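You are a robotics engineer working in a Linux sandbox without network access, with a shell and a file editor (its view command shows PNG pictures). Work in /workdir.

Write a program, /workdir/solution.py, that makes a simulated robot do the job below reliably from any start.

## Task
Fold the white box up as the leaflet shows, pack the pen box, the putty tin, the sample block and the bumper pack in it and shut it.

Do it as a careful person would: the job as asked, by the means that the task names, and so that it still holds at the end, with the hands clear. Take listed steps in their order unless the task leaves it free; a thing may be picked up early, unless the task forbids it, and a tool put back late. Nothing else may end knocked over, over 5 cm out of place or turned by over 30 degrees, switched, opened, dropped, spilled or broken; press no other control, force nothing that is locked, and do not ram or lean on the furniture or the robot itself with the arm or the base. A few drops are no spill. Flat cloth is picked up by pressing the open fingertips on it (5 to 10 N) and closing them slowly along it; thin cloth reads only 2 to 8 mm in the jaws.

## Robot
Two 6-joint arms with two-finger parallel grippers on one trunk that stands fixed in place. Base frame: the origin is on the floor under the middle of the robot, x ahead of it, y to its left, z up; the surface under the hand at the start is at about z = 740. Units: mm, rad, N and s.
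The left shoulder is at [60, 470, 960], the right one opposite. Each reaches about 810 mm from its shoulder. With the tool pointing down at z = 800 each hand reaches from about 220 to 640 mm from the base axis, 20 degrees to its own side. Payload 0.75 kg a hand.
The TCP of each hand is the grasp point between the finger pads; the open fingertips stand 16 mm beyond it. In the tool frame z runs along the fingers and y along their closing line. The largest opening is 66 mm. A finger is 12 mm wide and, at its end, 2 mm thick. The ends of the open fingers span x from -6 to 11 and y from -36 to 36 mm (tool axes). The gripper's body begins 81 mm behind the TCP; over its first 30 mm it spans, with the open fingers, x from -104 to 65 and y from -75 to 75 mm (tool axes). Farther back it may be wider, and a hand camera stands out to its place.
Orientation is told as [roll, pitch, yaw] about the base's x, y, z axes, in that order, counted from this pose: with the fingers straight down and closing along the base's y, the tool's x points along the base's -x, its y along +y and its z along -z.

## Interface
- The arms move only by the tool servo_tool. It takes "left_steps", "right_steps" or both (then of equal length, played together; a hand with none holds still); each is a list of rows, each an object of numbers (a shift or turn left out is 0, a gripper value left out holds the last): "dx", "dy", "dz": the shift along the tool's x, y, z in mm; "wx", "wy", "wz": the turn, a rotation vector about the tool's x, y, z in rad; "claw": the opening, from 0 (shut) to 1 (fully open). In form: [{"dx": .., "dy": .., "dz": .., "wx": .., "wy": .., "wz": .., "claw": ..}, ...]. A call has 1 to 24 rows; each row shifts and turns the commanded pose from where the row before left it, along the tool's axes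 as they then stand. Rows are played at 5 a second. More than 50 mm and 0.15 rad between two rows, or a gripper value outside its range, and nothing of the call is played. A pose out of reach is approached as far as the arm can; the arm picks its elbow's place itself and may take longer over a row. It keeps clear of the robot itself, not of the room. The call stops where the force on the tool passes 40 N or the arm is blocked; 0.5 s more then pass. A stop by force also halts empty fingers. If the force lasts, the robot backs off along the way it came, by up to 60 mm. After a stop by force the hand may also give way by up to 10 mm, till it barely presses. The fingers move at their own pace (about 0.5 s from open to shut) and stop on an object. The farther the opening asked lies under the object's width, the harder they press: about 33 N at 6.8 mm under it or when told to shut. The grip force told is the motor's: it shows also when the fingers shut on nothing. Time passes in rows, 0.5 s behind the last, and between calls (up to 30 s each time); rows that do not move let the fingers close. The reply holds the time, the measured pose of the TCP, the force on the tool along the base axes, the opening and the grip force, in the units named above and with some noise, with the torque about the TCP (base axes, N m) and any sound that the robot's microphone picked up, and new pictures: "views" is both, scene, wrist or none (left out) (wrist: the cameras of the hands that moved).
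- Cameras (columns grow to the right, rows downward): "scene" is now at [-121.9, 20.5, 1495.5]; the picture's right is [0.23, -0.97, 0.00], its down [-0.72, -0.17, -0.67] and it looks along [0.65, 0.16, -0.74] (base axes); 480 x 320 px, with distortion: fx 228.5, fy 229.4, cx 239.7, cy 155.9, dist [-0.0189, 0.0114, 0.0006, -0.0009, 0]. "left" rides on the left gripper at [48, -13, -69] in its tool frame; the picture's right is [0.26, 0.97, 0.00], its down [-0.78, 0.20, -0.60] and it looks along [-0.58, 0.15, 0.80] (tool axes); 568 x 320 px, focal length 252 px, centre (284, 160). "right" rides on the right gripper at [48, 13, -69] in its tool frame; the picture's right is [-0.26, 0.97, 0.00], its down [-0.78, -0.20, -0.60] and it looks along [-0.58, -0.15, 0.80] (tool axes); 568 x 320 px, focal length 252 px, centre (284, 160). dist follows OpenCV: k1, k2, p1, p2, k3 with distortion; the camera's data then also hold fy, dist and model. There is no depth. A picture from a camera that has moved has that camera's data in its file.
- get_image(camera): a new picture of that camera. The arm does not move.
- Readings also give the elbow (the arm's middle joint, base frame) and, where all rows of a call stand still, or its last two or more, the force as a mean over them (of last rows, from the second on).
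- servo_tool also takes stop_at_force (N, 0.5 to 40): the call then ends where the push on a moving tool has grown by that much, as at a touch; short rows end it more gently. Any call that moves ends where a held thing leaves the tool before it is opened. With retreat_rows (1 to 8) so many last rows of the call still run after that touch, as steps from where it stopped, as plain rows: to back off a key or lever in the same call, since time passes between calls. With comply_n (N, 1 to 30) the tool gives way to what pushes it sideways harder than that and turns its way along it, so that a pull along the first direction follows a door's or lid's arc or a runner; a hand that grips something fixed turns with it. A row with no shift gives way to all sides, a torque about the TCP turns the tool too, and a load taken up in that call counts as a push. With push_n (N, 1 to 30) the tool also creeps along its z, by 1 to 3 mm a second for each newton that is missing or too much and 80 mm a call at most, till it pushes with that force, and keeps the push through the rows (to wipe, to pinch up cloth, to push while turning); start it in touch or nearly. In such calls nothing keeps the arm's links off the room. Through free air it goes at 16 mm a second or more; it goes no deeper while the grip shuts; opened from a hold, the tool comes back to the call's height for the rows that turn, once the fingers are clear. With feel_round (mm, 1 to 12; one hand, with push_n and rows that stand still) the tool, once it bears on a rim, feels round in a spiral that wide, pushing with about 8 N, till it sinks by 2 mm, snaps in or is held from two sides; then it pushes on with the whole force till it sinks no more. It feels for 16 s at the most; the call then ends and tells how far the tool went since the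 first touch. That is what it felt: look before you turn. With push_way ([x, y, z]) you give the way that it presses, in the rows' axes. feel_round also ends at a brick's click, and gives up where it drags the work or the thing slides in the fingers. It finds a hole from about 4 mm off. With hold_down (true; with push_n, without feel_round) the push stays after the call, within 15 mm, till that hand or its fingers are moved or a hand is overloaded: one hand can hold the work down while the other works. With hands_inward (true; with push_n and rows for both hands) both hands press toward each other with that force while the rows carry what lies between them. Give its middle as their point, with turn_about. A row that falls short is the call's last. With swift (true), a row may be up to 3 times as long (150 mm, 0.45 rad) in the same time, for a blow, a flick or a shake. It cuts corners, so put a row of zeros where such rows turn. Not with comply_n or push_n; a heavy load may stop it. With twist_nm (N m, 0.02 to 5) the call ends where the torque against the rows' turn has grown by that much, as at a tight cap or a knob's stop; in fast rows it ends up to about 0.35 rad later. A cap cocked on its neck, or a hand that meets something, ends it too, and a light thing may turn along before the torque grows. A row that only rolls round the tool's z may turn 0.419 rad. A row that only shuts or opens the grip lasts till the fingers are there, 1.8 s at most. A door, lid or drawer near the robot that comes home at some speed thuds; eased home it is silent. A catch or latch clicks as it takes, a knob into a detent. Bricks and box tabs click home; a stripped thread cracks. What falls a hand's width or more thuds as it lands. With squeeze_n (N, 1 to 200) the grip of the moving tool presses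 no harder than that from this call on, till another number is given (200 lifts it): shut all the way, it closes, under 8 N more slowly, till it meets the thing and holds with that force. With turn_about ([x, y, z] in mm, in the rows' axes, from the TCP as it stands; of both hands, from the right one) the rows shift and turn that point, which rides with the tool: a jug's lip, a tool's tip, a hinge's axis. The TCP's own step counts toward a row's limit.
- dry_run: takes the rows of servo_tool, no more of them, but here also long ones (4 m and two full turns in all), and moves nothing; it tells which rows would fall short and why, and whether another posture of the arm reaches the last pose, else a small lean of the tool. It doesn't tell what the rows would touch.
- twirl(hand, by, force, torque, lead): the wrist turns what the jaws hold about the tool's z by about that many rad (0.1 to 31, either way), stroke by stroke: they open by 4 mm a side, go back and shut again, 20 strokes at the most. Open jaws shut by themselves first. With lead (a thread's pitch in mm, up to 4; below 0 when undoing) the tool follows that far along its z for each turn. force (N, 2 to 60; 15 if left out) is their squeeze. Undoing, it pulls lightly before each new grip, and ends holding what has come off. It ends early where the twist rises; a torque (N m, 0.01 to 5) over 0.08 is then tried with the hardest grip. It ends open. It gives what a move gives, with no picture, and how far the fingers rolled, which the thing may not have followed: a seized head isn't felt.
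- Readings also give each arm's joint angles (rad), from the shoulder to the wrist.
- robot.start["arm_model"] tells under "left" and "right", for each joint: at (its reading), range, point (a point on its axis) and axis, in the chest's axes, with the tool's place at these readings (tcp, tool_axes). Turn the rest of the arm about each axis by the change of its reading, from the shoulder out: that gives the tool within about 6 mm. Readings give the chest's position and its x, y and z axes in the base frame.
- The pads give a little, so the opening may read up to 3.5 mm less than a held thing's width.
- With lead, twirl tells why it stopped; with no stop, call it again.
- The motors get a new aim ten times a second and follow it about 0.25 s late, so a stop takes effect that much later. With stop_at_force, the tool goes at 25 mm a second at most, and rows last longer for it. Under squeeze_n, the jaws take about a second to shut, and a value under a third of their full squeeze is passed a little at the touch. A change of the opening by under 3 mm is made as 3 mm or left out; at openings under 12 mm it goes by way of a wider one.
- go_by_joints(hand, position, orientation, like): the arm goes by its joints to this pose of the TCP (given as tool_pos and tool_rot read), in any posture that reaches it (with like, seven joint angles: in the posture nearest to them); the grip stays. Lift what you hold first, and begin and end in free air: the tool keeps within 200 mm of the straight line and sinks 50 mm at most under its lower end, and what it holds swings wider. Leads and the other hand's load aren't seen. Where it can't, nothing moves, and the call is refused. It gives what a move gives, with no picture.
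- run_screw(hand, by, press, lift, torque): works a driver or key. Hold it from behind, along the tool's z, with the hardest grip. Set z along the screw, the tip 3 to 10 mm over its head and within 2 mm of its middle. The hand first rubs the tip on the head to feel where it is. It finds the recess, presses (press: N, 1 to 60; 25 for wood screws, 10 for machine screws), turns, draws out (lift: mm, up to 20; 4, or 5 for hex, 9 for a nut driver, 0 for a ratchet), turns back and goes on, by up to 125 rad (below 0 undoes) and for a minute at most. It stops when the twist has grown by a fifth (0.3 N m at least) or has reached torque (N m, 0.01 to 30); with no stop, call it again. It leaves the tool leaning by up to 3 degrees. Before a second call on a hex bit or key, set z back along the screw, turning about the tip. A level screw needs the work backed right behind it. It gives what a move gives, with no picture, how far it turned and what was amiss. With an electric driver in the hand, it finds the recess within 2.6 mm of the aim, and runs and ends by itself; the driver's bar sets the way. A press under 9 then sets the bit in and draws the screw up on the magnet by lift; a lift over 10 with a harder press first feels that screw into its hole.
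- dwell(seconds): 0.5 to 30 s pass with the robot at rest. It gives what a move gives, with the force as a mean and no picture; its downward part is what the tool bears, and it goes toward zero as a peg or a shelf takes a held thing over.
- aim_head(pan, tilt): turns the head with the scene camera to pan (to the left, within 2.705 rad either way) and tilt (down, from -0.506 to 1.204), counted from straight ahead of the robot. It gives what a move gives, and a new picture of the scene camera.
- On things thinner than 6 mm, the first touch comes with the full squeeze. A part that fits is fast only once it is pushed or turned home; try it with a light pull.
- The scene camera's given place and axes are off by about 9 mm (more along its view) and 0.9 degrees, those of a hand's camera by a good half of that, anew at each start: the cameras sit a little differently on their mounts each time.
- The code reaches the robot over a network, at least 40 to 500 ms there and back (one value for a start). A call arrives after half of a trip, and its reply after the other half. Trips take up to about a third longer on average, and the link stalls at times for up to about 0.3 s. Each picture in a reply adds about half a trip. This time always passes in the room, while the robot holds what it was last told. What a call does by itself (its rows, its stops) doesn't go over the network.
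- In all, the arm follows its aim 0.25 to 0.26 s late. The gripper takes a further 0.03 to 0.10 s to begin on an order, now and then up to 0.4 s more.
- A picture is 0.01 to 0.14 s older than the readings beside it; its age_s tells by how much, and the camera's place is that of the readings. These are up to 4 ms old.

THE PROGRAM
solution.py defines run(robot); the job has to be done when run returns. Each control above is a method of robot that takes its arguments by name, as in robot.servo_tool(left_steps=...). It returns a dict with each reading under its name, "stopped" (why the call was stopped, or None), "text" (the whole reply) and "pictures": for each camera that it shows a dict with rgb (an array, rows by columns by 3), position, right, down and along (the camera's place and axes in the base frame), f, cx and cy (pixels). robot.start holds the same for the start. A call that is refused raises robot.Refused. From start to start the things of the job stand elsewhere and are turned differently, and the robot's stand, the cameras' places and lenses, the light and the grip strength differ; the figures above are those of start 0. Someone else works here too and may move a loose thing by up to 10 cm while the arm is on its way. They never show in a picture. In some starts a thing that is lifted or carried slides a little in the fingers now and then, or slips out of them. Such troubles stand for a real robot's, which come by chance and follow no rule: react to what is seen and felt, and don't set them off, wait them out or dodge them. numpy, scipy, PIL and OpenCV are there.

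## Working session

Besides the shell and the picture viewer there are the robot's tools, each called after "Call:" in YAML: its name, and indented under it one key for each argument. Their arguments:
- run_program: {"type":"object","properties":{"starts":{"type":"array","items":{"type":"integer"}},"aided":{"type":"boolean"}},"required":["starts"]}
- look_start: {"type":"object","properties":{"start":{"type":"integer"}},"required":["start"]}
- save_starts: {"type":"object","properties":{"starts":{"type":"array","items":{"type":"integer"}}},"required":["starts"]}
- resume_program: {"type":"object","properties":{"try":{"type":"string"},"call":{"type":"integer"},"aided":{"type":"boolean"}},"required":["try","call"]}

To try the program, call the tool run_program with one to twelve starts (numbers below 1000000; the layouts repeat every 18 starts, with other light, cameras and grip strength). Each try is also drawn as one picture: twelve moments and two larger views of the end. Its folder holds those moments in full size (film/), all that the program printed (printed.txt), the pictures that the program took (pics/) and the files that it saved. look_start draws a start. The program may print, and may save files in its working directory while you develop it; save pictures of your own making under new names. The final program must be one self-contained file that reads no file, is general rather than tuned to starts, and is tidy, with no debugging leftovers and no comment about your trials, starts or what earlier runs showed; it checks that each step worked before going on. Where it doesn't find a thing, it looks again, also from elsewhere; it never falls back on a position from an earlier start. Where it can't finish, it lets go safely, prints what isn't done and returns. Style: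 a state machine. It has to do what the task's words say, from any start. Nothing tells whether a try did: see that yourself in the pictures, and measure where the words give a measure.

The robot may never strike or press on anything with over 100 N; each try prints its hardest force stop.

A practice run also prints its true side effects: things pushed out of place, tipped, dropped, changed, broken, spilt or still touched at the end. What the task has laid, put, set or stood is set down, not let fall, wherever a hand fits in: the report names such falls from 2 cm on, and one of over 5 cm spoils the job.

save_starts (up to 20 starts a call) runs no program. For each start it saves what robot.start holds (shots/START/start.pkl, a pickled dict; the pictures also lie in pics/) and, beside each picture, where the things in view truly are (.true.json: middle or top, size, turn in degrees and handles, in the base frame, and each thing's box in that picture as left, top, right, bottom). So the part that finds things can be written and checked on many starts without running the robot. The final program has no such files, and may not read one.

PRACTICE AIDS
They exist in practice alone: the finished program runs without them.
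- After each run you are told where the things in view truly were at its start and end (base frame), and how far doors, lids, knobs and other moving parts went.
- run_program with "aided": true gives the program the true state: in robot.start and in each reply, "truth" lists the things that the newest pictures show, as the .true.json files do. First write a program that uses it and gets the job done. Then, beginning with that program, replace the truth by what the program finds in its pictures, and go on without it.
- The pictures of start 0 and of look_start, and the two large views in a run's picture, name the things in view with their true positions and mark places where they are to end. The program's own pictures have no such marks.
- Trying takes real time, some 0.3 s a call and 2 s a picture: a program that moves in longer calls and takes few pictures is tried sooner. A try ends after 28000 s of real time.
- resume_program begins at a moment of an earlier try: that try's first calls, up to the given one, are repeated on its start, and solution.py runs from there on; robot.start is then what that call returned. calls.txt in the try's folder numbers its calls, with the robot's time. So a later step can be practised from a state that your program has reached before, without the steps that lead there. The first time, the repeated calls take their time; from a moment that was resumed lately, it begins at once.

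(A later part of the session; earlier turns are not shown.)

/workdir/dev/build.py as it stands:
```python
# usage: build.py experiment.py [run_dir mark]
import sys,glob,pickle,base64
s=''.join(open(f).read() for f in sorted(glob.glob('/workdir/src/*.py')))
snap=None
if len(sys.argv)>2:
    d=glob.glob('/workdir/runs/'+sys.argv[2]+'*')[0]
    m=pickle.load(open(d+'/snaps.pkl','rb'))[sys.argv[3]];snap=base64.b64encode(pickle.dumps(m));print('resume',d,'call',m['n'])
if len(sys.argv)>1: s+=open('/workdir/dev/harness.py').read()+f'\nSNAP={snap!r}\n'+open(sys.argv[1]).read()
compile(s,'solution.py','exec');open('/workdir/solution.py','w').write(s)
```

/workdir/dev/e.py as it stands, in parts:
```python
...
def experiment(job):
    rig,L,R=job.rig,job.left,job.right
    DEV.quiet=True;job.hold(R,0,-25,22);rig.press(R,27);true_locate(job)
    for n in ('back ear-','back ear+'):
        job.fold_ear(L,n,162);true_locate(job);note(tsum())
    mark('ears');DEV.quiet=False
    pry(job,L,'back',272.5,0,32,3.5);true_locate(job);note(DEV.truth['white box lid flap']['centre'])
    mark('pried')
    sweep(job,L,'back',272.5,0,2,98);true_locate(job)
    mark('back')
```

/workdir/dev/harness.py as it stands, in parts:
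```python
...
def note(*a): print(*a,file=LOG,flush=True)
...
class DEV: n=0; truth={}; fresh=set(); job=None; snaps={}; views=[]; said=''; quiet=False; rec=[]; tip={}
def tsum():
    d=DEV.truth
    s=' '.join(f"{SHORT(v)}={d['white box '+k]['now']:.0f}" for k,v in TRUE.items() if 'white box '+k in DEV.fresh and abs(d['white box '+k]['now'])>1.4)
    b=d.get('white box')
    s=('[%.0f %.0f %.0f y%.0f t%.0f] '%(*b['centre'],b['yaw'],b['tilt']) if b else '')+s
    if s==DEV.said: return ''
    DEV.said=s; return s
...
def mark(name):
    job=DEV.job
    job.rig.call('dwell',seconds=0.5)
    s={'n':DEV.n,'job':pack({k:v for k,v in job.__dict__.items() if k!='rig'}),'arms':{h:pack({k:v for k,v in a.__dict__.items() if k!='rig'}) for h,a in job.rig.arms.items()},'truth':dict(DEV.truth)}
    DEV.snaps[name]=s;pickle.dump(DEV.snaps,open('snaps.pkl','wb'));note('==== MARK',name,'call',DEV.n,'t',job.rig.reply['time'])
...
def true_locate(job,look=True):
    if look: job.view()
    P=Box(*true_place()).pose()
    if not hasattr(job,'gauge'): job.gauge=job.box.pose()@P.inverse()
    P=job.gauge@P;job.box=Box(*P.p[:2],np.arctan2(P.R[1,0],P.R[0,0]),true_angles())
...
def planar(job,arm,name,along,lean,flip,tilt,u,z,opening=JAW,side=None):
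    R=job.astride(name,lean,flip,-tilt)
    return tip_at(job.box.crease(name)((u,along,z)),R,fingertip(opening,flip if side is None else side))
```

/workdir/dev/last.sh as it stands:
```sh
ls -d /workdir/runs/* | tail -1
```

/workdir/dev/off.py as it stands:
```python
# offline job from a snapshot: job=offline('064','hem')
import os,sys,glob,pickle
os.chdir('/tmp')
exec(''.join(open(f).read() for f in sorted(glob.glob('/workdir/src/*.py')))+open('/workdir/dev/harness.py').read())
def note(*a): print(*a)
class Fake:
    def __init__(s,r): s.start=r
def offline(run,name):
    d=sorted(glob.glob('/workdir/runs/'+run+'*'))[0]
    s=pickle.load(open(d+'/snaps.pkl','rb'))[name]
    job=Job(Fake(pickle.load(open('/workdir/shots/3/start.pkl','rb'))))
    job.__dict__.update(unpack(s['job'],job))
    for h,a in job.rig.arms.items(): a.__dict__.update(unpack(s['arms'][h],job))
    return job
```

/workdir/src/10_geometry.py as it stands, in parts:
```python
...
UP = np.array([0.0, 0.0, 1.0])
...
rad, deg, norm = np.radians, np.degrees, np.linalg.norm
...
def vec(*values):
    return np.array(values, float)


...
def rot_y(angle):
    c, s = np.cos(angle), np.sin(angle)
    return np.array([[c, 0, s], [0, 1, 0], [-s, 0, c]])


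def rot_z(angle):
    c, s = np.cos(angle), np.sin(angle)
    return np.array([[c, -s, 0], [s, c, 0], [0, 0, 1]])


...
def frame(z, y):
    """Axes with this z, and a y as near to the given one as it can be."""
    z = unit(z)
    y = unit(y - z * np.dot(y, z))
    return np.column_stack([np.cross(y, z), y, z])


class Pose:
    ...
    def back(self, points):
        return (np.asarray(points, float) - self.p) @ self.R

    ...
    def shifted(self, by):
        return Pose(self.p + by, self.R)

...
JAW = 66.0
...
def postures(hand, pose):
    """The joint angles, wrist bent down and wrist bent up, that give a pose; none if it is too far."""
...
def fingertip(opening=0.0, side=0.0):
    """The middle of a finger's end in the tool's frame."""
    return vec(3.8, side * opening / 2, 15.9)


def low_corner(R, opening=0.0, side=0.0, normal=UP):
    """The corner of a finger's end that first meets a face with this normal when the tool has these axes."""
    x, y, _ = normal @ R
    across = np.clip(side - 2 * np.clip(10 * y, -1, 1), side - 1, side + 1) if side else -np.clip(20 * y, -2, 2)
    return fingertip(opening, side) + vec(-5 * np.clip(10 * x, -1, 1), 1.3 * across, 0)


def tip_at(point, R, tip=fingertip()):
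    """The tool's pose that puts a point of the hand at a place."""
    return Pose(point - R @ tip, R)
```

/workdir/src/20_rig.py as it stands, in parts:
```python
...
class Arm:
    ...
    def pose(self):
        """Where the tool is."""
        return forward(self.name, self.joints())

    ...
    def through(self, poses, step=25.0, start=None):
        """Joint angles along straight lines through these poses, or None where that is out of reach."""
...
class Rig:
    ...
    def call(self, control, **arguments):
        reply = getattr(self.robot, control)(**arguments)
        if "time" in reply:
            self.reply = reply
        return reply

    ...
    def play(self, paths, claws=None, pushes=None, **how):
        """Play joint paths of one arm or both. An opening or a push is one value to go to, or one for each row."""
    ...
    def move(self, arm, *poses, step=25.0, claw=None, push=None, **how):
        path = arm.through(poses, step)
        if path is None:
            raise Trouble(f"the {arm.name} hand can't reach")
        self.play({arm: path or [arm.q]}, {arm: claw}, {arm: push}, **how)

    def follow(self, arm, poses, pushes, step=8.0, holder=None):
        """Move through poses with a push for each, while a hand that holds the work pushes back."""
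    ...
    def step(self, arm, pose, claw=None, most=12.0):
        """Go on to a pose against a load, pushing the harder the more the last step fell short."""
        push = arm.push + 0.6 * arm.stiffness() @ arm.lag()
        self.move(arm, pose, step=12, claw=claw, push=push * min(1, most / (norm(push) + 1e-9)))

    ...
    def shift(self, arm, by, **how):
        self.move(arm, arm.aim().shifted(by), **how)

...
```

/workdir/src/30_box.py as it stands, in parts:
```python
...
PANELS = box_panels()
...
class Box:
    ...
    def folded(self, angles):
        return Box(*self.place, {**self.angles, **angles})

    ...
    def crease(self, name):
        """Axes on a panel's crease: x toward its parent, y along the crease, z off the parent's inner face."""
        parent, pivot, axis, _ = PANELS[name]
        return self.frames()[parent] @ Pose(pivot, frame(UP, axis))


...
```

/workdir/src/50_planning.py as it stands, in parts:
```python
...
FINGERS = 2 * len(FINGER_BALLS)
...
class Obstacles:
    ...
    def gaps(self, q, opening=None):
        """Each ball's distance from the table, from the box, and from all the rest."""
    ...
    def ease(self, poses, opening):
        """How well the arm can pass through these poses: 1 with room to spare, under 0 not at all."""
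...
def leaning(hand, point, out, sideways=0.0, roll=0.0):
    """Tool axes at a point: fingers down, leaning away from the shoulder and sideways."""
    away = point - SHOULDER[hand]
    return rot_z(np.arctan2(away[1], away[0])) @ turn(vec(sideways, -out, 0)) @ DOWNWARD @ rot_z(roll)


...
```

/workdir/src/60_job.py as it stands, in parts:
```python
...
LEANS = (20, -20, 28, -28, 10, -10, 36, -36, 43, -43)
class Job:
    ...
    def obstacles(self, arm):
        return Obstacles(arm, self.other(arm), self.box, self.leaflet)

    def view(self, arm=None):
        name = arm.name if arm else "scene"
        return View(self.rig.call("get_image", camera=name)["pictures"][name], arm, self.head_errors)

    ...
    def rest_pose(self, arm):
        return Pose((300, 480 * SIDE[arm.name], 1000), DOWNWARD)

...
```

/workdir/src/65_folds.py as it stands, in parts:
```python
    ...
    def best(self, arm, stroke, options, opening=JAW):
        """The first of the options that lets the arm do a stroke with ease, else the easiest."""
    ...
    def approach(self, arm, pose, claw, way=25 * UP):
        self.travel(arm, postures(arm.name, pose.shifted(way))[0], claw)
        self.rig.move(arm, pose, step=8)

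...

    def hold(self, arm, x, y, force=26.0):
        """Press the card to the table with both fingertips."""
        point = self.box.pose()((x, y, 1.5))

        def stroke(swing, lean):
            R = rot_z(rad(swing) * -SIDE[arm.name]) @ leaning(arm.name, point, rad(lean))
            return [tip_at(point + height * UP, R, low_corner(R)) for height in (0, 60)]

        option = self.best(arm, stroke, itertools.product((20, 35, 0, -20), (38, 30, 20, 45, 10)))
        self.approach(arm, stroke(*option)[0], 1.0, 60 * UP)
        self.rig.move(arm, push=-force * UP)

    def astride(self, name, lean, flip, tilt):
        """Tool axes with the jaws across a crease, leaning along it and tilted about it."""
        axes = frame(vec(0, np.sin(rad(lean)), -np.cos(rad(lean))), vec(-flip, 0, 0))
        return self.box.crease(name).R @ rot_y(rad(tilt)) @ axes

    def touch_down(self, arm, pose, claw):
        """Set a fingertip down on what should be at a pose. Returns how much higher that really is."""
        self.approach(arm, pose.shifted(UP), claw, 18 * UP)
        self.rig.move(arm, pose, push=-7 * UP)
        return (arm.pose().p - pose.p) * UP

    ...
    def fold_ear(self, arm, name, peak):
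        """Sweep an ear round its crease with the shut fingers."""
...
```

View /workdir/runs/076_start3/film.png

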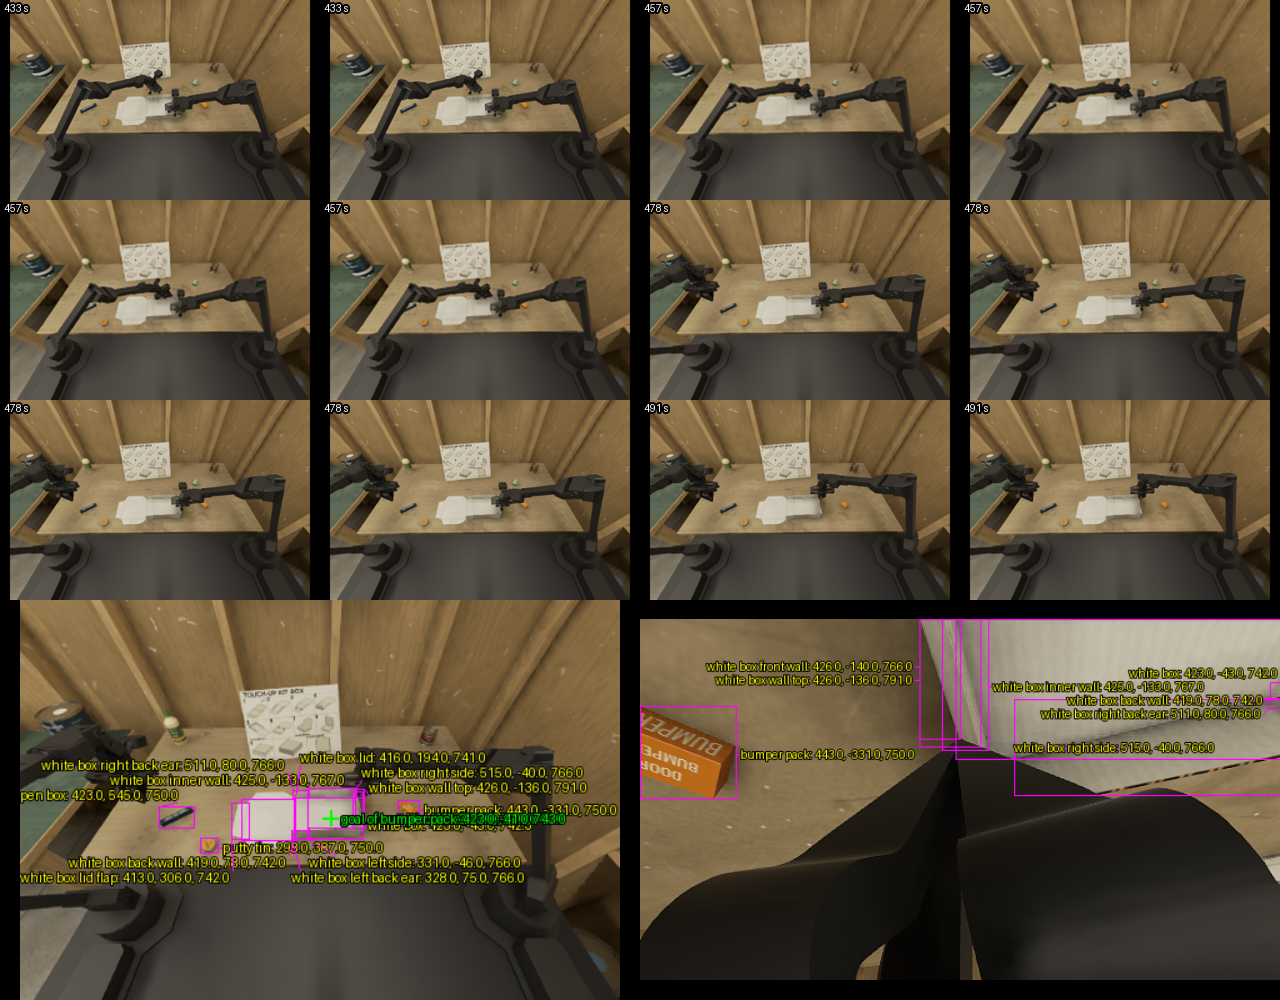

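```bash
cd /workdir
cat > /tmp/a.py <<'E'
exec(open('/workdir/dev/off.py').read())
job=offline('076','front');L,R=job.left,job.right
job.box=job.box.folded({'front':90,'rim':88,'inner':92,'side+':90,'side-':90});print(job.box.place,job.box.angles)
for (x,y) in [(0,-25),(0,-45),(-20,-40),(20,-45)]:
  point=job.box.pose()((x,y,1.5))
  for swing,lean in itertools.product((20,35,45),(10,20,30)):
    Rm=rot_z(rad(swing))@leaning('right',point,rad(lean));P=tip_at(point,Rm,low_corner(Rm))
    L.q=postures('left',job.rest_pose(L))[0]
    ob=job.obstacles(R);e=ob.ease([P],66)
    if e<0: continue
    R.q=postures('right',P)[0];R.claw=1
    ob.frames={k:v for k,v in ob.frames.items() if k!='base'};fg=ob.gaps(R.q,66)[1][:FINGERS].min()
    out=[]
    for name in('back ear-','back ear+'):
        pivot=PANELS[name][1];spot=vec(np.sign(pivot[0])*120,130,-9)
        frames=[job.box.folded({name:a}).frames()[name] for a in np.linspace(-22,150,12)]
        o=job.obstacles(L)
        def stroke(*op):
            Rr=leaning('left',frames[0](spot),*rad(op));return [tip_at(p(spot),Rr) for p in frames]
        out.append([(op,round(e2,1)) for op in itertools.product((10,20,30),(0,15),(0,)) if (e2:=o.ease(stroke(*op),0))>0])
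    print(x,y,swing,lean,round(e,2),round(fg),out)
E
python3 /tmp/a.py
```

```text
[417.6 -43.1   0. ] {'front': 90, 'rim': 88, 'inner': 92, 'back': -0.1, 'lid': 0.0, 'flap': 0.0, 'side+': 90, 'front ear+': 89.7, 'back ear+': 0.0, 'wing+': 0.1, 'side-': 90, 'front ear-': 89.7, 'back ear-': 0.0, 'wing-': 0.0}
0 -25 20 10 1.0 29 [[((10, 15, 0), 0.2), ((20, 0, 0), 0.5), ((20, 15, 0), 0.9), ((30, 15, 0), 0.7)], []]
0 -25 20 20 0.16 19 [[((10, 15, 0), 0.4), ((20, 0, 0), 0.3), ((20, 15, 0), 1.0), ((30, 15, 0), 0.7)], [((30, 0, 0), 0.3)]]
0 -25 35 10 1.0 32 [[((10, 15, 0), 0.3), ((20, 15, 0), 0.8), ((30, 15, 0), 0.7)], []]
0 -25 35 20 0.17 28 [[((20, 15, 0), 0.7), ((30, 15, 0), 0.7)], [((30, 0, 0), 0.0)]]
0 -25 45 10 1.0 32 [[((20, 15, 0), 0.4), ((30, 15, 0), 0.7)], []]
0 -25 45 20 0.17 31 [[((20, 15, 0), 0.4), ((30, 15, 0), 0.7)], []]
0 -45 20 10 1.0 10 [[((10, 15, 0), 0.4), ((20, 0, 0), 0.8), ((20, 15, 0), 1.0), ((30, 15, 0), 0.7)], [((30, 0, 0), 0.3)]]
0 -45 20 20 0.48 3 [[((10, 15, 0), 0.5), ((20, 0, 0), 0.7), ((20, 15, 0), 1.0), ((30, 15, 0), 0.7)], [((20, 0, 0), 0.2), ((30, 0, 0), 0.9)]]
0 -45 20 30 0.39 -4 [[((10, 15, 0), 0.4), ((20, 0, 0), 1.0), ((20, 15, 0), 1.0), ((30, 15, 0), 0.7)], [((10, 0, 0), 0.7), ((10, 15, 0), 0.3), ((20, 0, 0), 1.0), ((20, 15, 0), 0.7), ((30, 0, 0), 0.9), ((30, 15, 0), 0.6)]]
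0 -45 35 10 1.0 21 [[((10, 15, 0), 0.2), ((20, 0, 0), 0.1), ((20, 15, 0), 1.0), ((30, 15, 0), 0.7)], []]
0 -45 35 20 0.75 10 [[((10, 15, 0), 0.1), ((20, 0, 0), 0.3), ((20, 15, 0), 1.0), ((30, 15, 0), 0.7)], [((20, 0, 0), 0.1), ((20, 15, 0), 0.0), ((30, 0, 0), 0.7)]]
0 -45 35 30 0.91 0 [[((10, 15, 0), 0.3), ((20, 0, 0), 0.8), ((20, 15, 0), 1.0), ((30, 15, 0), 0.7)], [((10, 0, 0), 0.6), ((10, 15, 0), 0.3), ((20, 0, 0), 1.0), ((20, 15, 0), 0.8), ((30, 0, 0), 0.9), ((30, 15, 0), 0.7)]]
0 -45 45 10 1.0 27 [[((20, 15, 0), 0.5), ((30, 15, 0), 0.7)], []]
0 -45 45 20 0.81 16 [[((20, 0, 0), 0.1), ((20, 15, 0), 0.7), ((30, 15, 0), 0.7)], [((20, 0, 0), 0.0), ((30, 0, 0), 0.6), ((30, 15, 0), 0.1)]]
0 -45 45 30 1.0 5 [[((10, 15, 0), 0.2), ((20, 0, 0), 0.8), ((20, 15, 0), 1.0), ((30, 15, 0), 0.7)], [((10, 0, 0), 0.7), ((10, 15, 0), 0.3), ((20, 0, 0), 1.0), ((20, 15, 0), 0.8), ((30, 0, 0), 0.9), ((30, 15, 0), 0.7)]]
-20 -40 20 10 1.0 15 [[((20, 15, 0), 0.8), ((30, 15, 0), 0.7)], []]
-20 -40 20 20 0.33 8 [[((20, 15, 0), 0.5), ((30, 15, 0), 0.7)], [((30, 0, 0), 0.5), ((30, 15, 0), 0.1)]]
-20 -40 20 30 0.1 -1 [[((20, 0, 0), 0.4), ((20, 15, 0), 0.6), ((30, 15, 0), 0.7)], [((10, 0, 0), 0.7), ((10, 15, 0), 0.2), ((20, 0, 0), 1.0), ((20, 15, 0), 0.6), ((30, 0, 0), 0.9), ((30, 15, 0), 1.0)]]
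-20 -40 35 10 1.0 12 [[((20, 15, 0), 0.1), ((30, 15, 0), 0.7)], []]
-20 -40 35 20 0.52 11 [[((20, 15, 0), 0.1), ((30, 15, 0), 0.7)], [((30, 0, 0), 0.4), ((30, 15, 0), 0.3)]]
-20 -40 35 30 0.54 4 [[((20, 0, 0), 0.3), ((20, 15, 0), 0.5), ((30, 15, 0), 0.7)], [((10, 0, 0), 0.7), ((10, 15, 0), 0.3), ((20, 0, 0), 1.0), ((20, 15, 0), 0.6), ((30, 0, 0), 0.9), ((30, 15, 0), 1.0)]]
-20 -40 45 10 1.0 12 [[((30, 15, 0), 0.5)], []]
-20 -40 45 20 0.55 12 [[((30, 15, 0), 0.7)], [((20, 0, 0), 0.1), ((30, 0, 0), 0.4), ((30, 15, 0), 0.2)]]
-20 -40 45 30 0.6 7 [[((20, 0, 0), 0.2), ((20, 15, 0), 0.4), ((30, 15, 0), 0.7)], [((10, 0, 0), 0.8), ((10, 15, 0), 0.3), ((20, 0, 0), 1.0), ((20, 15, 0), 0.6), ((30, 0, 0), 0.9), ((30, 15, 0), 1.0)]]
20 -45 20 10 1.0 9 [[((10, 0, 0), 0.7), ((10, 15, 0), 0.6), ((20, 0, 0), 1.0), ((20, 15, 0), 1.0), ((30, 15, 0), 0.7)], [((30, 0, 0), 0.0)]]
20 -45 20 20 0.44 2 [[((10, 0, 0), 0.4), ((10, 15, 0), 0.9), ((20, 0, 0), 1.0), ((20, 15, 0), 1.0), ((30, 15, 0), 0.7)], [((20, 0, 0), 0.6), ((30, 0, 0), 0.7)]]
20 -45 20 30 0.32 -4 [[((10, 0, 0), 0.5), ((10, 15, 0), 1.0), ((20, 0, 0), 1.0), ((20, 15, 0), 1.0), ((30, 15, 0), 0.7)], [((10, 0, 0), 0.7), ((10, 15, 0), 0.2), ((20, 0, 0), 1.0), ((20, 15, 0), 0.1), ((30, 0, 0), 0.9), ((30, 15, 0), 0.3)]]
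20 -45 35 10 1.0 12 [[((10, 0, 0), 0.0), ((10, 15, 0), 0.8), ((20, 0, 0), 0.9), ((20, 15, 0), 1.0), ((30, 15, 0), 0.7)], [((30, 0, 0), 0.2)]]
20 -45 35 20 0.73 10 [[((10, 0, 0), 0.0), ((10, 15, 0), 0.9), ((20, 0, 0), 1.0), ((20, 15, 0), 1.0), ((30, 15, 0), 0.7)], [((20, 0, 0), 0.3), ((30, 0, 0), 0.8)]]
20 -45 35 30 0.87 0 [[((10, 0, 0), 0.4), ((10, 15, 0), 1.0), ((20, 0, 0), 1.0), ((20, 15, 0), 1.0), ((30, 15, 0), 0.7)], [((10, 0, 0), 0.6), ((10, 15, 0), 0.3), ((20, 0, 0), 1.0), ((20, 15, 0), 0.1), ((30, 0, 0), 0.9), ((30, 15, 0), 0.3)]]
20 -45 45 10 1.0 12 [[((10, 15, 0), 0.6), ((20, 0, 0), 0.5), ((20, 15, 0), 1.0), ((30, 15, 0), 0.7)], []]
20 -45 45 20 0.81 12 [[((10, 15, 0), 0.6), ((20, 0, 0), 0.7), ((20, 15, 0), 1.0), ((30, 15, 0), 0.7)], [((20, 0, 0), 0.2), ((30, 0, 0), 0.9)]]
20 -45 45 30 1.0 4 [[((10, 0, 0), 0.3), ((10, 15, 0), 0.9), ((20, 0, 0), 1.0), ((20, 15, 0), 1.0), ((30, 15, 0), 0.7)], [((10, 0, 0), 0.6), ((10, 15, 0), 0.4), ((20, 0, 0), 1.0), ((20, 15, 0), 0.2), ((30, 0, 0), 0.9), ((30, 15, 0), 0.3)]]
```

```bash
cd /workdir && python3 - <<'E'
s=open('src/65_folds.py').read()
s=s.replace("def hold(self, arm, x, y, force=26.0):","def hold(self, arm, x, y, force=26.0, swings=(20, 35, 0, -20), leans=(38, 30, 20, 45, 10)):")
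s=s.replace("itertools.product((20, 35, 0, -20), (38, 30, 20, 45, 10))","itertools.product(swings, leans)")
open('src/65_folds.py','w').write(s)
s=open('dev/e.py').read()
s=s.replace("job.hold(R,0,-25,22)","job.hold(R,0,-38,22,(45,),(30,))").replace("job.fold_ear(L,n,162);true_locate(job);","job.fold_ear(L,n,154);job.view(L);true_locate(job);")
open('dev/e.py','w').write(s)
E
python3 dev/build.py dev/e.py 076 front
```

```text
resume /workdir/runs/076_start3 call 230
```

Call:
resume_program:
  try: "076_start3"
  call: 230
  aided: true

```text
start 3: the program ran to its end; ended at 599 s after 45 calls; force stops 0; side effects: kit box is still touched; picture: runs/078_start3/film.png
truly, at the start (base frame, mm): white box middle [463.0, -21.0, 741.0], turned 3.0 degrees; pen box middle [423.0, 545.0, 750.0], turned 126.0 degrees; white box inside top [463.0, -20.0, 743.0], turned 3.0 degrees; putty tin middle [298.0, 387.0, 750.0], turned 30.0 degrees; sample block middle [692.0, -318.0, 749.0], turned 151.0 degrees; bumper pack middle [443.0, -331.0, 750.0], turned -142.0 degrees; white box left front ear middle [354.0, -150.0, 741.0], turned to -0.0 degrees (shut 90.0, open 0.0); white box left side middle [347.0, -28.0, 741.0], turned to 0.0 degrees (shut 90.0, open 0.0); white box front wall middle [470.0, -142.0, 741.0], turned to -0.0 degrees (shut 90.0, open 0.0); white box wall top middle [471.0, -170.0, 741.0], turned to -0.0 degrees (shut 90.0, open 0.0); white box inner wall middle [473.0, -198.0, 741.0], turned to 0.0 degrees (shut 90.0, open 0.0); white box left lid wing middle [343.0, 213.0, 741.0], turned to 0.0 degrees (shut 90.0, open 0.0); white box left back ear middle [340.0, 93.0, 741.0], turned to 0.0 degrees (shut 90.0,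 open 0.0); white box lid middle [449.0, 216.0, 741.0], turned to 0.0 degrees (shut 90.0, open 0.0); white box back wall middle [456.0, 100.0, 741.0], turned to -0.0 degrees (shut 90.0, open 0.0); white box right front ear middle [586.0, -137.0, 741.0], turned to -0.0 degrees (shut 90.0, open 0.0)
truly, at the end (base frame, mm): white box middle [423.0, -45.0, 741.0], turned 1.0 degrees; pen box middle [423.0, 545.0, 750.0], turned 126.0 degrees; white box inside top [423.0, -43.0, 743.0], turned 1.0 degrees; putty tin middle [298.0, 387.0, 750.0], turned 30.0 degrees; sample block middle [692.0, -318.0, 749.0], turned 151.0 degrees; bumper pack middle [443.0, -331.0, 750.0], turned -142.0 degrees; white box inner wall middle [425.0, -135.0, 767.0], turned to 91.9 degrees (shut 90.0, open 0.0); white box front wall middle [425.0, -142.0, 766.0], turned to 89.4 degrees (shut 90.0, open 0.0); white box wall top middle [425.0, -138.0, 791.0], turned to 87.3 degrees (shut 90.0, open 0.0); white box left side middle [331.0, -47.0, 766.0], turned to 89.0 degrees (shut 90.0, open 0.0); white box right side middle [515.0, -43.0, 766.0], turned to 89.0 degrees (shut 90.0, open 0.0); white box left back ear middle [356.0, 41.0, 766.0], turned to 101.4 degrees (shut 90.0, open 0.0); white box right back ear middle [486.0, 45.0, 766.0], turned to 101.2 degrees (shut 90.0, open 0.0); white box back wall middle [420.0, 76.0, 741.0], turned to -0.0 degrees (shut 90.0, open 0.0); white box lid middle [417.0, 192.0, 743.0], turned to 0.7 degrees (shut 90.0, open 0.0); white box lid flap middle [414.0, 304.0, 744.0], turned to 1.0 degrees (shut 90.0, open 0.0)
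truly, parts that move: white box left front ear turns from 90 (shut) to 0 (open) degrees: -0 at the start, -0 to -0 on the way, -0 at the end; white box left side turns from 90 (shut) to 0 (open) degrees: 0 at the start, 0 to 89 on the way, 89 at the end; white box front wall turns from 90 (shut) to 0 (open) degrees: -0 at the start, -0 to 89.4 on the way, 89.4 at the end; white box wall top turns from 90 (shut) to 0 (open) degrees: -0 at the start, -0 to 87.3 on the way, 87.3 at the end; white box inner wall turns from 90 (shut) to 0 (open) degrees: 0 at the start, 0 to 91.9 on the way, 91.9 at the end; white box left lid wing turns from 90 (shut) to 0 (open) degrees: 0 at the start, 0 to 0.1 on the way, 0.1 at the end; white box left back ear turns from 90 (shut) to 0 (open) degrees: 0 at the start, 0 to 172 on the way, 101.4 at the end; white box lid turns from 90 (shut) to 0 (open) degrees: 0 at the start, 0 to 10.6 on the way, 0.7 at the end
```

```bash
cd /workdir && cat $(dev/last.sh)/log.txt
```

```text
best right 0.41 (45, 30)
best left 1.0 (20, 15, 0)
[423 -43 741 y2 t0] s-=89 s+=89 be-=102 front=89 rim=87 inner=92
best left 1.0 (10, -15, 0)
[423 -43 741 y2 t0] s-=89 s+=89 be+=101 front=89 rim=87 inner=92
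==== MARK ears call 250 t 540.0
best left 1.0 (0, 1)
251 L10 [ -0.8 374.2 17.3] e[-1. -0.2 -0.9] F[ 3 -2 -3] o65.6 g0   
252 L3 [ -2.6 375.8 -0.9] e[-2.5 1.4 -1.3] F[0 0 2] o65.6 g0   
253 L1 [ -2.7 375.6 -1.7] e[-2.7 1.1 -1. ] F[-1 0 12] o65.5 g0   [422 -43 741 y2 t0] s-=89 s+=89 be+=101 front=89 rim=87 inner=92
254 L4 [ -1.3 368.5 -1.8] e[-1. 2.1 0. ] F[-5 9 12] o66.0 g1   
met [-2.1 -0.9  0. ]
255 L22 [ -4.2 321.7 141.3] e[-3.7 -6.1 -1.3] F[ 0 0 -3] o65.6 g0   [422 -44 741 y2 t0] s-=89 s+=89 be+=101 front=89 rim=87 inner=92
257 L8 [ -0.8 369.2 94.5] e[ 0.2 -0. -0.4] F[ 3 -1 -2] o65.6 g0   
[412.0, 305.0, 742.0]
==== MARK pried call 259 t 560.4
best left 0.9 (20, 1)
260 L12 [ -1.1 386.4 25.8] e[-1.1 -0.3 -1.2] F[ 1 -1 1] o65.6 g0   
261 L4 [ -1.2 386.8 1.2] e[-1.1 0.2 -0.7] F[-2 0 2] o65.6 g0   
262 L3 [ 2.7 369.5 0.5] e[ 3.5 12.8 -1.5] F[-9 12 12] o65.4 g0   [423 -45 741 y1 t0] s-=89 s+=89 be+=101 front=89 rim=87 inner=92
263 L5 [ 3.2 363.7 51.3] e[ 4.1 14.4 -3.2] F[ 0 10 -2] o66.0 g1   [423 -45 741 y1 t0] s-=89 s+=89 be+=101 front=89 rim=87 inner=92 back=2 lid=11
264 L5 [ -1.2 327.2 107.4] e[-1.1 -3. 0.4] F[ 0 1 -3] o65.6 g0   [423 -45 741 y1 t0] s-=89 s+=89 be+=101 front=89 rim=87 inner=92
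265 L5 [ -1.9 299.7 153.6] e[-1.8 -1.7 -0.9] F[ 0 0 -2] o65.6 g0   
266 L5 [ -0.3 262.8 193.5] e[-0.2 -0.6 -1.3] F[-2 2 -1] o65.6 g0   
267 L5 [ 0. 218.2 226. ] e[-0. 0.5 -0. ] F[-2 2 -1] o65.6 g0   
268 L5 [ -0.1 166.6 246.5] e[-0.2 0.3 -0.3] F[-2 4 -1] o65.6 g0   
269 L5 [ -0.7 111.1 257.8] e[-0.8 -0.7 1.4] F[-4 5 -2] o65.6 g0   
270 L5 [ 0.1 55.8 255.5] e[0.1 0.5 1. ] F[-4 7 -2] o65.6 g0   
272 L24 [ -0.4 327.4 184.8] e[-0.3 0.9 -1.1] F[-1 0 -2] o65.6 g0   
273 L5 [ 0.2 329.8 263.5] e[ 0.5 3.2 -1.2] F[-1 -1 -3] o65.6 g0   
==== MARK back call 275 t 599.2
```

```bash
cd /workdir && cat > dev/e.py <<'E'
def pry(job,arm,name,width,along,end,bite,tilt=8):
    rig=job.rig;C=job.box.crease(name);inward=C.R[:,0]
    A=rad(end*np.linspace(0,1,9)**1.5)
    def stroke(lean,flip):
        Rm=job.astride(name,lean,flip,-tilt)
        tips=[vec(-width-8,along,-1.2)]+[rot_y(a)@(-width,along,-1.2) for a in A]
        return [tip_at(C(t),Rm,low_corner(Rm,JAW,flip)) for t in tips]
    opt=job.best(arm,stroke,itertools.product((0,)+LEANS,(1,-1)));P=stroke(*opt);DEV.tip[arm.name]=fingertip(JAW,opt[1])
    higher=job.touch_down(arm,P[0],1.0);P=[p.shifted(higher) for p in P]
    rig.follow(arm,[P[0],P[1],P[1]],[-2*UP,5*inward-2*UP,(bite-1)*inward-3*UP])
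    met=arm.pose().p-P[1].p;note('met',met@C.R);P=[p.shifted(met) for p in P]
    F=[C.R@rot_y(a)@(bite,0,np.interp(deg(a),(0,12),(0,170))/width) for a in A[1:]]
    for i in (0,2,4,6): rig.follow(arm,P[2+i:4+i],F[i:i+2])
    rig.call('dwell',seconds=3)
    rig.follow(arm,[P[-2],P[-3],P[-3].shifted(-18*inward)],[0*UP]*3,step=12)
def sweep(job,arm,peak):
    rig=job.rig;name='back';C=job.box.crease(name);a0=job.box.angles
    def stroke(lean,flip):
        out=[]
        for s in np.linspace(0,1,9):
            b=a0['back']+s*(peak-a0['back']);E=C.back(job.box.folded({'back':b}).frames()['flap']((0,369,-1.5)))
            t=np.interp(b+a0['lid'],(30,100),(45,0));K=E+18*vec(np.sin(rad(t+5)),0,-np.cos(rad(t+5)))
            out.append(planar(job,arm,name,0,lean,flip,t,K[0],max(K[2],2)))
        return [out[0].shifted(-30*C.R[:,0])]+out
    P=stroke(*job.best(arm,stroke,itertools.product((0,)+LEANS,(1,-1))))
    job.approach(arm,P[0],1.0)
    for p in P[1:]: rig.step(arm,p,most=2.5)
    rig.call('dwell',seconds=7)
    rig.follow(arm,[P[-2],P[-3],P[-4],P[-5],P[-6],P[-6].shifted(-25*C.R[:,0]),P[-6].shifted(-25*C.R[:,0]+70*UP)],[0*UP]*7,step=16)
def experiment(job):
    rig,L,R=job.rig,job.left,job.right
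    pry(job,L,'lid',223.2,0,30,8);true_locate(job)
    mark('pried')
    sweep(job,L,92);true_locate(job)
    mark('back')
E
python3 dev/build.py dev/e.py 078 ears
```

```text
resume /workdir/runs/078_start3 call 250
```

Call:
resume_program:
  try: "078_start3"
  call: 250
  aided: true

```text
start 3: the program ran to its end; ended at 601 s after 28 calls; force stops 0; side effects: kit box is still touched; picture: runs/079_start3/film.png
truly, at the start (base frame, mm): white box middle [463.0, -21.0, 741.0], turned 3.0 degrees; pen box middle [423.0, 545.0, 750.0], turned 126.0 degrees; white box inside top [463.0, -20.0, 743.0], turned 3.0 degrees; putty tin middle [298.0, 387.0, 750.0], turned 30.0 degrees; sample block middle [692.0, -318.0, 749.0], turned 151.0 degrees; bumper pack middle [443.0, -331.0, 750.0], turned -142.0 degrees; white box left front ear middle [354.0, -150.0, 741.0], turned to -0.0 degrees (shut 90.0, open 0.0); white box left side middle [347.0, -28.0, 741.0], turned to 0.0 degrees (shut 90.0, open 0.0); white box front wall middle [470.0, -142.0, 741.0], turned to -0.0 degrees (shut 90.0, open 0.0); white box wall top middle [471.0, -170.0, 741.0], turned to -0.0 degrees (shut 90.0, open 0.0); white box inner wall middle [473.0, -198.0, 741.0], turned to 0.0 degrees (shut 90.0, open 0.0); white box left lid wing middle [343.0, 213.0, 741.0], turned to 0.0 degrees (shut 90.0, open 0.0); white box left back ear middle [340.0, 93.0, 741.0], turned to 0.0 degrees (shut 90.0, open 0.0); white box lid middle [449.0, 216.0, 741.0], turned to 0.0 degrees (shut 90.0, open 0.0); white box back wall middle [456.0, 100.0, 741.0], turned to -0.0 degrees (shut 90.0, open 0.0); white box right front ear middle [586.0, -137.0, 741.0], turned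 to -0.0 degrees (shut 90.0, open 0.0)
truly, at the end (base frame, mm): white box middle [422.0, -44.0, 741.0], turned 2.0 degrees; pen box middle [423.0, 545.0, 750.0], turned 126.0 degrees; white box inside top [422.0, -43.0, 743.0], turned 2.0 degrees; putty tin middle [298.0, 387.0, 750.0], turned 30.0 degrees; sample block middle [692.0, -318.0, 749.0], turned 151.0 degrees; bumper pack middle [443.0, -331.0, 750.0], turned -142.0 degrees; white box inner wall middle [425.0, -134.0, 767.0], turned to 91.9 degrees (shut 90.0, open 0.0); white box front wall middle [425.0, -141.0, 766.0], turned to 89.4 degrees (shut 90.0, open 0.0); white box wall top middle [425.0, -138.0, 791.0], turned to 87.3 degrees (shut 90.0, open 0.0); white box lid flap middle [414.0, 238.0, 908.0], turned to 1.5 degrees (shut 90.0, open 0.0); white box left side middle [330.0, -47.0, 766.0], turned to 89.0 degrees (shut 90.0, open 0.0); white box right side middle [514.0, -42.0, 766.0], turned to 89.0 degrees (shut 90.0, open 0.0); white box left back ear middle [355.0, 42.0, 766.0], turned to 101.5 degrees (shut 90.0, open 0.0); white box right back ear middle [485.0, 45.0, 766.0], turned to 101.2 degrees (shut 90.0, open 0.0); white box back wall middle [419.0, 75.0, 752.0], turned to 25.5 degrees (shut 90.0, open 0.0); white box lid middle [416.0, 161.0, 828.0], turned to 20.3 degrees (shut 90.0, open 0.0)
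truly, parts that move: white box left front ear turns from 90 (shut) to 0 (open) degrees: -0 at the start, -0 to -0 on the way, -0 at the end; white box left side turns from 90 (shut) to 0 (open) degrees: 0 at the start, 0 to 89 on the way, 89 at the end; white box front wall turns from 90 (shut) to 0 (open) degrees: -0 at the start, -0 to 89.4 on the way, 89.4 at the end; white box wall top turns from 90 (shut) to 0 (open) degrees: -0 at the start, -0 to 87.3 on the way, 87.3 at the end; white box inner wall turns from 90 (shut) to 0 (open) degrees: 0 at the start, 0 to 91.9 on the way, 91.9 at the end; white box left lid wing turns from 90 (shut) to 0 (open) degrees: 0 at the start, 0 to 0 on the way, 0 at the end; white box left back ear turns from 90 (shut) to 0 (open) degrees: 0 at the start, 0 to 172 on the way, 101.5 at the end; white box lid turns from 90 (shut) to 0 (open) degrees: 0 at the start, 0 to 44.4 on the way, 20.3 at the end
```

```bash
cd /workdir && cat $(dev/last.sh)/log.txt | sed 's/s-=89 s+=89//; s/front=89 rim=87 inner=92//'
```

```text
best left 1.0 (0, 1)
251 L10 [ -0.4 375. 17.7] e[-0.4 0.5 -0.6] F[ 3 -1 -2] o65.6 g0   [423 -43 741 y2 t0]  be-=102 be+=101 
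252 L3 [ -3.5 375.6 -1.3] e[-3.4 1.1 -1.6] F[-1 0 2] o65.6 g0   
253 L1 [ -3.9 375.7 -2. ] e[-3.8 1.3 -1.3] F[0 0 9] o65.5 g0   [422 -43 741 y2 t0]  be-=102 be+=101 
254 L4 [ -0.5 368.7 -1.4] e[-0.3 2.2 0.7] F[-6 11 7] o66.0 g1   
met [-2.2 -0.2  0.7]
255 L3 [ -1.5 368.2 11.3] e[-1.4 -0.1 -2. ] F[-1 9 -2] o66.0 g1   [422 -44 741 y2 t0]  be-=102 be+=101  lid=2
256 L4 [ -0.8 365.2 38.7] e[-0.7 0.1 -1. ] F[ 0 8 -3] o66.0 g1   [422 -44 741 y2 t0]  be-=102 be+=101  lid=6
257 L6 [ -0.9 357.4 72.2] e[-0.7 1.1 -1. ] F[0 8 0] o66.0 g1   [422 -44 741 y2 t0]  be-=102 be+=101  lid=12
258 L6 [ -0.8 341.1 109.4] e[-0.5 1.8 -1. ] F[-1 9 2] o66.0 g1   [422 -44 741 y2 t0]  be-=102 be+=101  lid=24 flap=3
259 dwell   [422 -44 741 y2 t0]  be-=102 be+=101  lid=28 flap=3
260 L6 [ -0.3 374.2 72.1] e[-0.2 -0.1 -1.1] F[ 3 -1 -1] o65.6 g0   [422 -44 741 y2 t0]  be-=102 be+=101  lid=5
261 get_image   [422 -44 741 y2 t0]  be+=101  lid=5
==== MARK pried call 262 t 562.0
best left 0.65 (28, 1)
263 L14 [ -0.4 384.4 31.9] e[-0.4 0. -0.8] F[1 1 2] o65.6 g0   
264 L4 [ -1.1 384.5 7.6] e[-1. 0.1 -0.1] F[-2 0 2] o65.6 g0   
265 L3 [ -0.6 354.2 6.8] e[-0.6 -0.2 -0.8] F[-2 1 2] o65.6 g0   
266 L5 [ -0.6 345.3 60.1] e[-0.3 0.2 -1.3] F[ 0 0 -3] o65.8 g0   [422 -44 741 y2 t0]  be+=101  lid=15
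267 L5 [ -0.1 325.8 111.7] e[ 0. 0.5 -0.6] F[-1 0 -3] o65.8 g0   [422 -44 741 y2 t0]  be+=101  back=9 lid=22
268 L5 [ 0.3 297.2 155.3] e[ 0.5 0.2 -1.3] F[ 0 0 -3] o65.8 g0   [422 -44 741 y2 t0]  be+=101  back=15 lid=29 flap=2
269 L5 [ -0.8 261.2 192.3] e[-0.6 0.5 -2. ] F[-3 3 -1] o65.8 g0   [422 -44 741 y2 t0]  be+=101  back=22 lid=34 flap=2
270 L5 [ 0. 219.1 223.8] e[0. 1.6 0.2] F[-2 3 -1] o65.8 g1   [422 -44 741 y2 t0]  be+=101  back=31 lid=37 flap=2
271 L5 [ 0.3 168.6 243.5] e[ 0.2 -0.7 -0.1] F[-3 4 -2] o65.8 g1   [422 -44 741 y2 t0]  be+=101  back=40 lid=41 flap=2
272 L5 [ -0. 119. 254.1] e[-0.1 1. 0.3] F[-3 6 -2] o65.8 g0   [422 -44 741 y2 t0]  be+=101  back=51 lid=42 flap=2
273 L5 [ 0.6 65.6 254.2] e[ 0.6 -0.1 1.3] F[-4 8 -2] o65.8 g0   [422 -44 741 y2 t0]  be+=101  back=60 lid=44 flap=2
275 L24 [ -0.7 322.4 183.8] e[-0.5 0.3 -0.9] F[ 0 0 -2] o65.6 g0   [422 -44 741 y2 t0]  be+=101  back=26 lid=20 flap=2
276 L3 [ 0.6 323.3 224.8] e[ 0.8 1.2 -2. ] F[ 0 -1 -3] o65.6 g0   
==== MARK back call 278 t 600.6
```

```bash
cd /workdir && cp dev/e.py dev/pry.py && cat > dev/e.py <<'E'
def wing(job,arm,name,peak=160):
    rig=job.rig;C=job.box.crease(name);s=1 if name[-1]=='+' else -1;y=-s*53
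    def axes(a,inc,flip): return C.R@rot_y(rad(a))@frame(vec(np.sin(rad(inc)),s*np.cos(rad(inc)),0),flip*UP)
    def twist(flip,inc):
        return [tip_at(C(rot_y(rad(a))@(-28,y,0)),axes(a,np.interp(a,(0,90),(inc,25)),flip)) for a in (0,20,40,60,75,90,105,118)]
    flip,inc=job.best(arm,twist,itertools.product((1,-1),(25,15,8)),20);P=twist(flip,inc)
    DEV.tip[arm.name]=fingertip();DEV.quiet=True
    job.approach(arm,P[0],0.5,-45*P[0].R[:,2]);rig.play({arm:[arm.q]*4},{arm:0.0},squeeze_n=200)
    rig.move(arm,*P[1:],step=18);DEV.quiet=False;rig.call('dwell',seconds=2);DEV.quiet=True
    rig.move(arm,P[-2],P[-3],P[-4],P[-5],step=18);rig.play({arm:[arm.q]*2},{arm:0.2});rig.shift(arm,-45*P[-5].R[:,2])
    true_locate(job);note(tsum());C=job.box.crease(name)
    A=np.linspace(job.box.angles[name]-25,peak,9)
    O=[28*np.sin(rad(max(a,90)))+3+np.interp(a,(90,130),(12,0)) for a in A]
    def pinch(flip,inc):
        Rm=axes(0,inc,flip)
        return [tip_at(C(rot_y(rad(a))@(-28,y,-1.5)),Rm,low_corner(Rm,o,flip,-C.R@rot_y(rad(a))[:,2])) for a,o in zip(A,O)]
    flip,inc=job.best(arm,pinch,itertools.product((flip,-flip),(25,15,8)),30);P=pinch(flip,inc)
    job.approach(arm,P[0],O[0]/JAW,-45*P[0].R[:,2]);DEV.quiet=False
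    for p,o in zip(P[1:],O[1:]): rig.step(arm,p,o/JAW,6)
    rig.call('dwell',seconds=5);job.view(arm);DEV.quiet=True
    rig.play({arm:arm.through(P[-2:-7:-1])},{arm:np.array(O[-2:-7:-1])/JAW},{arm:0*UP});rig.shift(arm,-45*P[0].R[:,2]);true_locate(job);note(tsum())
def experiment(job):
    rig,L,R=job.rig,job.left,job.right
    wing(job,L,'wing-');mark('w1')
    wing(job,L,'wing+');mark('w2')
E
python3 dev/build.py dev/e.py 079 back; cat > dev/log.sh <<'E'
cat $(/workdir/dev/last.sh)/log.txt | sed 's/s-=89 s+=89//; s/front=89 rim=87 inner=92//'
E
chmod +x dev/log.sh
```

```text
resume /workdir/runs/079_start3 call 278
```

Call:
resume_program:
  try: "079_start3"
  call: 278
  aided: true

```text
start 3: the program ran to its end; ended at 693 s after 39 calls; force stops 0; side effects: kit box is still touched; kit box inner is still touched; picture: runs/080_start3/film.png
truly, at the start (base frame, mm): white box middle [463.0, -21.0, 741.0], turned 3.0 degrees; pen box middle [423.0, 545.0, 750.0], turned 126.0 degrees; white box inside top [463.0, -20.0, 743.0], turned 3.0 degrees; putty tin middle [298.0, 387.0, 750.0], turned 30.0 degrees; sample block middle [692.0, -318.0, 749.0], turned 151.0 degrees; bumper pack middle [443.0, -331.0, 750.0], turned -142.0 degrees; white box left front ear middle [354.0, -150.0, 741.0], turned to -0.0 degrees (shut 90.0, open 0.0); white box left side middle [347.0, -28.0, 741.0], turned to 0.0 degrees (shut 90.0, open 0.0); white box front wall middle [470.0, -142.0, 741.0], turned to -0.0 degrees (shut 90.0, open 0.0); white box wall top middle [471.0, -170.0, 741.0], turned to -0.0 degrees (shut 90.0, open 0.0); white box inner wall middle [473.0, -198.0, 741.0], turned to 0.0 degrees (shut 90.0, open 0.0);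 white box left lid wing middle [343.0, 213.0, 741.0], turned to 0.0 degrees (shut 90.0, open 0.0); white box left back ear middle [340.0, 93.0, 741.0], turned to 0.0 degrees (shut 90.0, open 0.0); white box lid middle [449.0, 216.0, 741.0], turned to 0.0 degrees (shut 90.0, open 0.0); white box back wall middle [456.0, 100.0, 741.0], turned to -0.0 degrees (shut 90.0, open 0.0); white box right front ear middle [586.0, -137.0, 741.0], turned to -0.0 degrees (shut 90.0, open 0.0)
truly, at the end (base frame, mm): white box middle [429.0, -47.0, 741.0], turned -2.0 degrees; pen box middle [423.0, 545.0, 750.0], turned 126.0 degrees; white box inside top [429.0, -45.0, 743.0], turned -2.0 degrees; putty tin middle [298.0, 387.0, 750.0], turned 30.0 degrees; sample block middle [692.0, -318.0, 749.0], turned 151.0 degrees; bumper pack middle [443.0, -331.0, 750.0], turned -142.0 degrees; white box inner wall middle [426.0, -136.0, 767.0], turned to 91.7 degrees (shut 90.0, open 0.0); white box front wall middle [425.0, -144.0, 766.0], turned to 89.4 degrees (shut 90.0, open 0.0); white box wall top middle [426.0, -140.0, 791.0], turned to 87.4 degrees (shut 90.0, open 0.0); white box left side middle [337.0, -44.0, 766.0], turned to 89.0 degrees (shut 90.0, open 0.0); white box right side middle [521.0, -50.0, 766.0], turned to 89.0 degrees (shut 90.0, open 0.0); white box right lid wing middle [533.0, 147.0, 841.0], turned to 59.5 degrees (shut 90.0, open 0.0); white box lid flap middle [439.0, 240.0, 904.0], turned to 1.3 degrees (shut 90.0, open 0.0); white box left back ear middle [367.0, 43.0, 766.0], turned to 101.4 degrees (shut 90.0, open 0.0); white box right back ear middle [497.0, 39.0, 766.0], turned to 101.1 degrees (shut 90.0, open 0.0); white box back wall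 middle [433.0, 72.0, 752.0], turned to 25.8 degrees (shut 90.0, open 0.0)
truly, parts that move: white box left front ear turns from 90 (shut) to 0 (open) degrees: -0 at the start, -0 to -0 on the way, -0 at the end; white box left side turns from 90 (shut) to 0 (open) degrees: 0 at the start, 0 to 89 on the way, 89 at the end; white box front wall turns from 90 (shut) to 0 (open) degrees: -0 at the start, -0 to 89.4 on the way, 89.4 at the end; white box wall top turns from 90 (shut) to 0 (open) degrees: -0 at the start, -0 to 87.4 on the way, 87.4 at the end; white box inner wall turns from 90 (shut) to 0 (open) degrees: 0 at the start, 0 to 91.9 on the way, 91.7 at the end; white box left lid wing turns from 90 (shut) to 0 (open) degrees: 0 at the start, -0.4 to 116.4 on the way, 65 at the end; white box left back ear turns from 90 (shut) to 0 (open) degrees: 0 at the start, 0 to 101.5 on the way, 101.4 at the end; white box lid turns from 90 (shut) to 0 (open) degrees: 0 at the start, 0 to 41.7 on the way, 18.2 at the end
```

```bash
cd /workdir && dev/log.sh
```

```text
best left 0.91 (-1, 8)
284 dwell   [422 -44 741 y2 t0]  fe+=90 be-=101  lid=23 w-=116
[422 -44 741 y2 t0]  fe+=90 be-=101 be+=101  w-=60
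best left 0.93 (-1, 25)
291 L1 [-111.7 244.5 117.8] e[-0.8 -0. -0.8] F[-1 0 -3] o43.0 g0   [422 -44 741 y2 t0]  fe+=90 be-=101  lid=19 w-=60
292 L1 [-105.1 240.8 121.9] e[-0.5 -0.7 0.2] F[-2 3 1] o43.0 g0   [422 -44 741 y2 t0]  fe+=90 be-=101  lid=19 w-=66
293 L1 [-97.9 240. 123. ] e[-0.5 0.3 -0.4] F[-3 2 0] o43.0 g0   [422 -44 741 y2 t0]  fe+=90 be-=101  lid=21 w-=68
294 L1 [-92.8 236.5 125.5] e[-3. -0.3 -1. ] F[-6 3 1] o39.8 g0   [422 -44 741 y2 t0]  fe+=90 be-=101  lid=23 w-=66
295 L1 [-87.9 231.5 127.2] e[-5.6 -4. -0.5] F[-10 4 2] o34.0 g1   [423 -45 741 y1 t0]  fe+=90 be-=101  lid=30 w-=67
296 L1 [-78.8 234.3 125.6] e[-3.1 -0.8 -2.7] F[-11 4 3] o25.0 g0   [426 -45 741 y-1 t0]  fe+=90 be-=101  lid=29 w-=67
297 L1 [-73.6 234.6 126.4] e[-3.5 -2.1 -0.2] F[-10 2 0] o19.0 g0   [428 -45 741 y-1 t0]  fe+=90 be-=101  lid=28 w-=67
298 L1 [-67.6 238.8 123.1] e[-1.4 -0.1 -1.2] F[-10 1 2] o12.8 g0   [430 -46 741 y-2 t0]  fe+=90 be-=101  lid=27 w-=67
299 dwell   [430 -46 741 y-3 t0]  fe+=90 be-=101  lid=25 w-=67
300 get_image   [430 -46 741 y-3 t0]  be-=101 be+=101  lid=25 w-=67
[430 -47 741 y-3 t0]  be-=101 be+=101  back=25 w-=65
==== MARK w1 call 304 t 654.2
best left 0.49 (-1, 15)
311 dwell   [430 -47 741 y-2 t0]  be-=101 be+=101  lid=21 w+=118
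[429 -47 741 y-2 t0]  be-=101 be+=101  back=26 w+=60
best left 0.0 (1, 8)
Traceback (most recent call last):
  File "solution.py", line 1095, in run
    try: experiment(job)
         ~~~~~~~~~~^^^^^
  File "solution.py", line 1127, in experiment
    wing(job,L,'wing+');mark('w2')
    ~~~~^^^^^^^^^^^^^^^
  File "solution.py", line 1120, in wing
    job.approach(arm,P[0],O[0]/JAW,-45*P[0].R[:,2]);DEV.quiet=False
    ~~~~~~~~~~~~^^^^^^^^^^^^^^^^^^^^^^^^^^^^^^^^^^^
  File "solution.py", line 900, in approach
    self.rig.move(arm, pose, step=8)
    ~~~~~~~~~~~~~^^^^^^^^^^^^^^^^^^^
  File "solution.py", line 328, in move
    raise Trouble(f"the {arm.name} hand can't reach")
<run_path>.Trouble: the left hand can't reach
```

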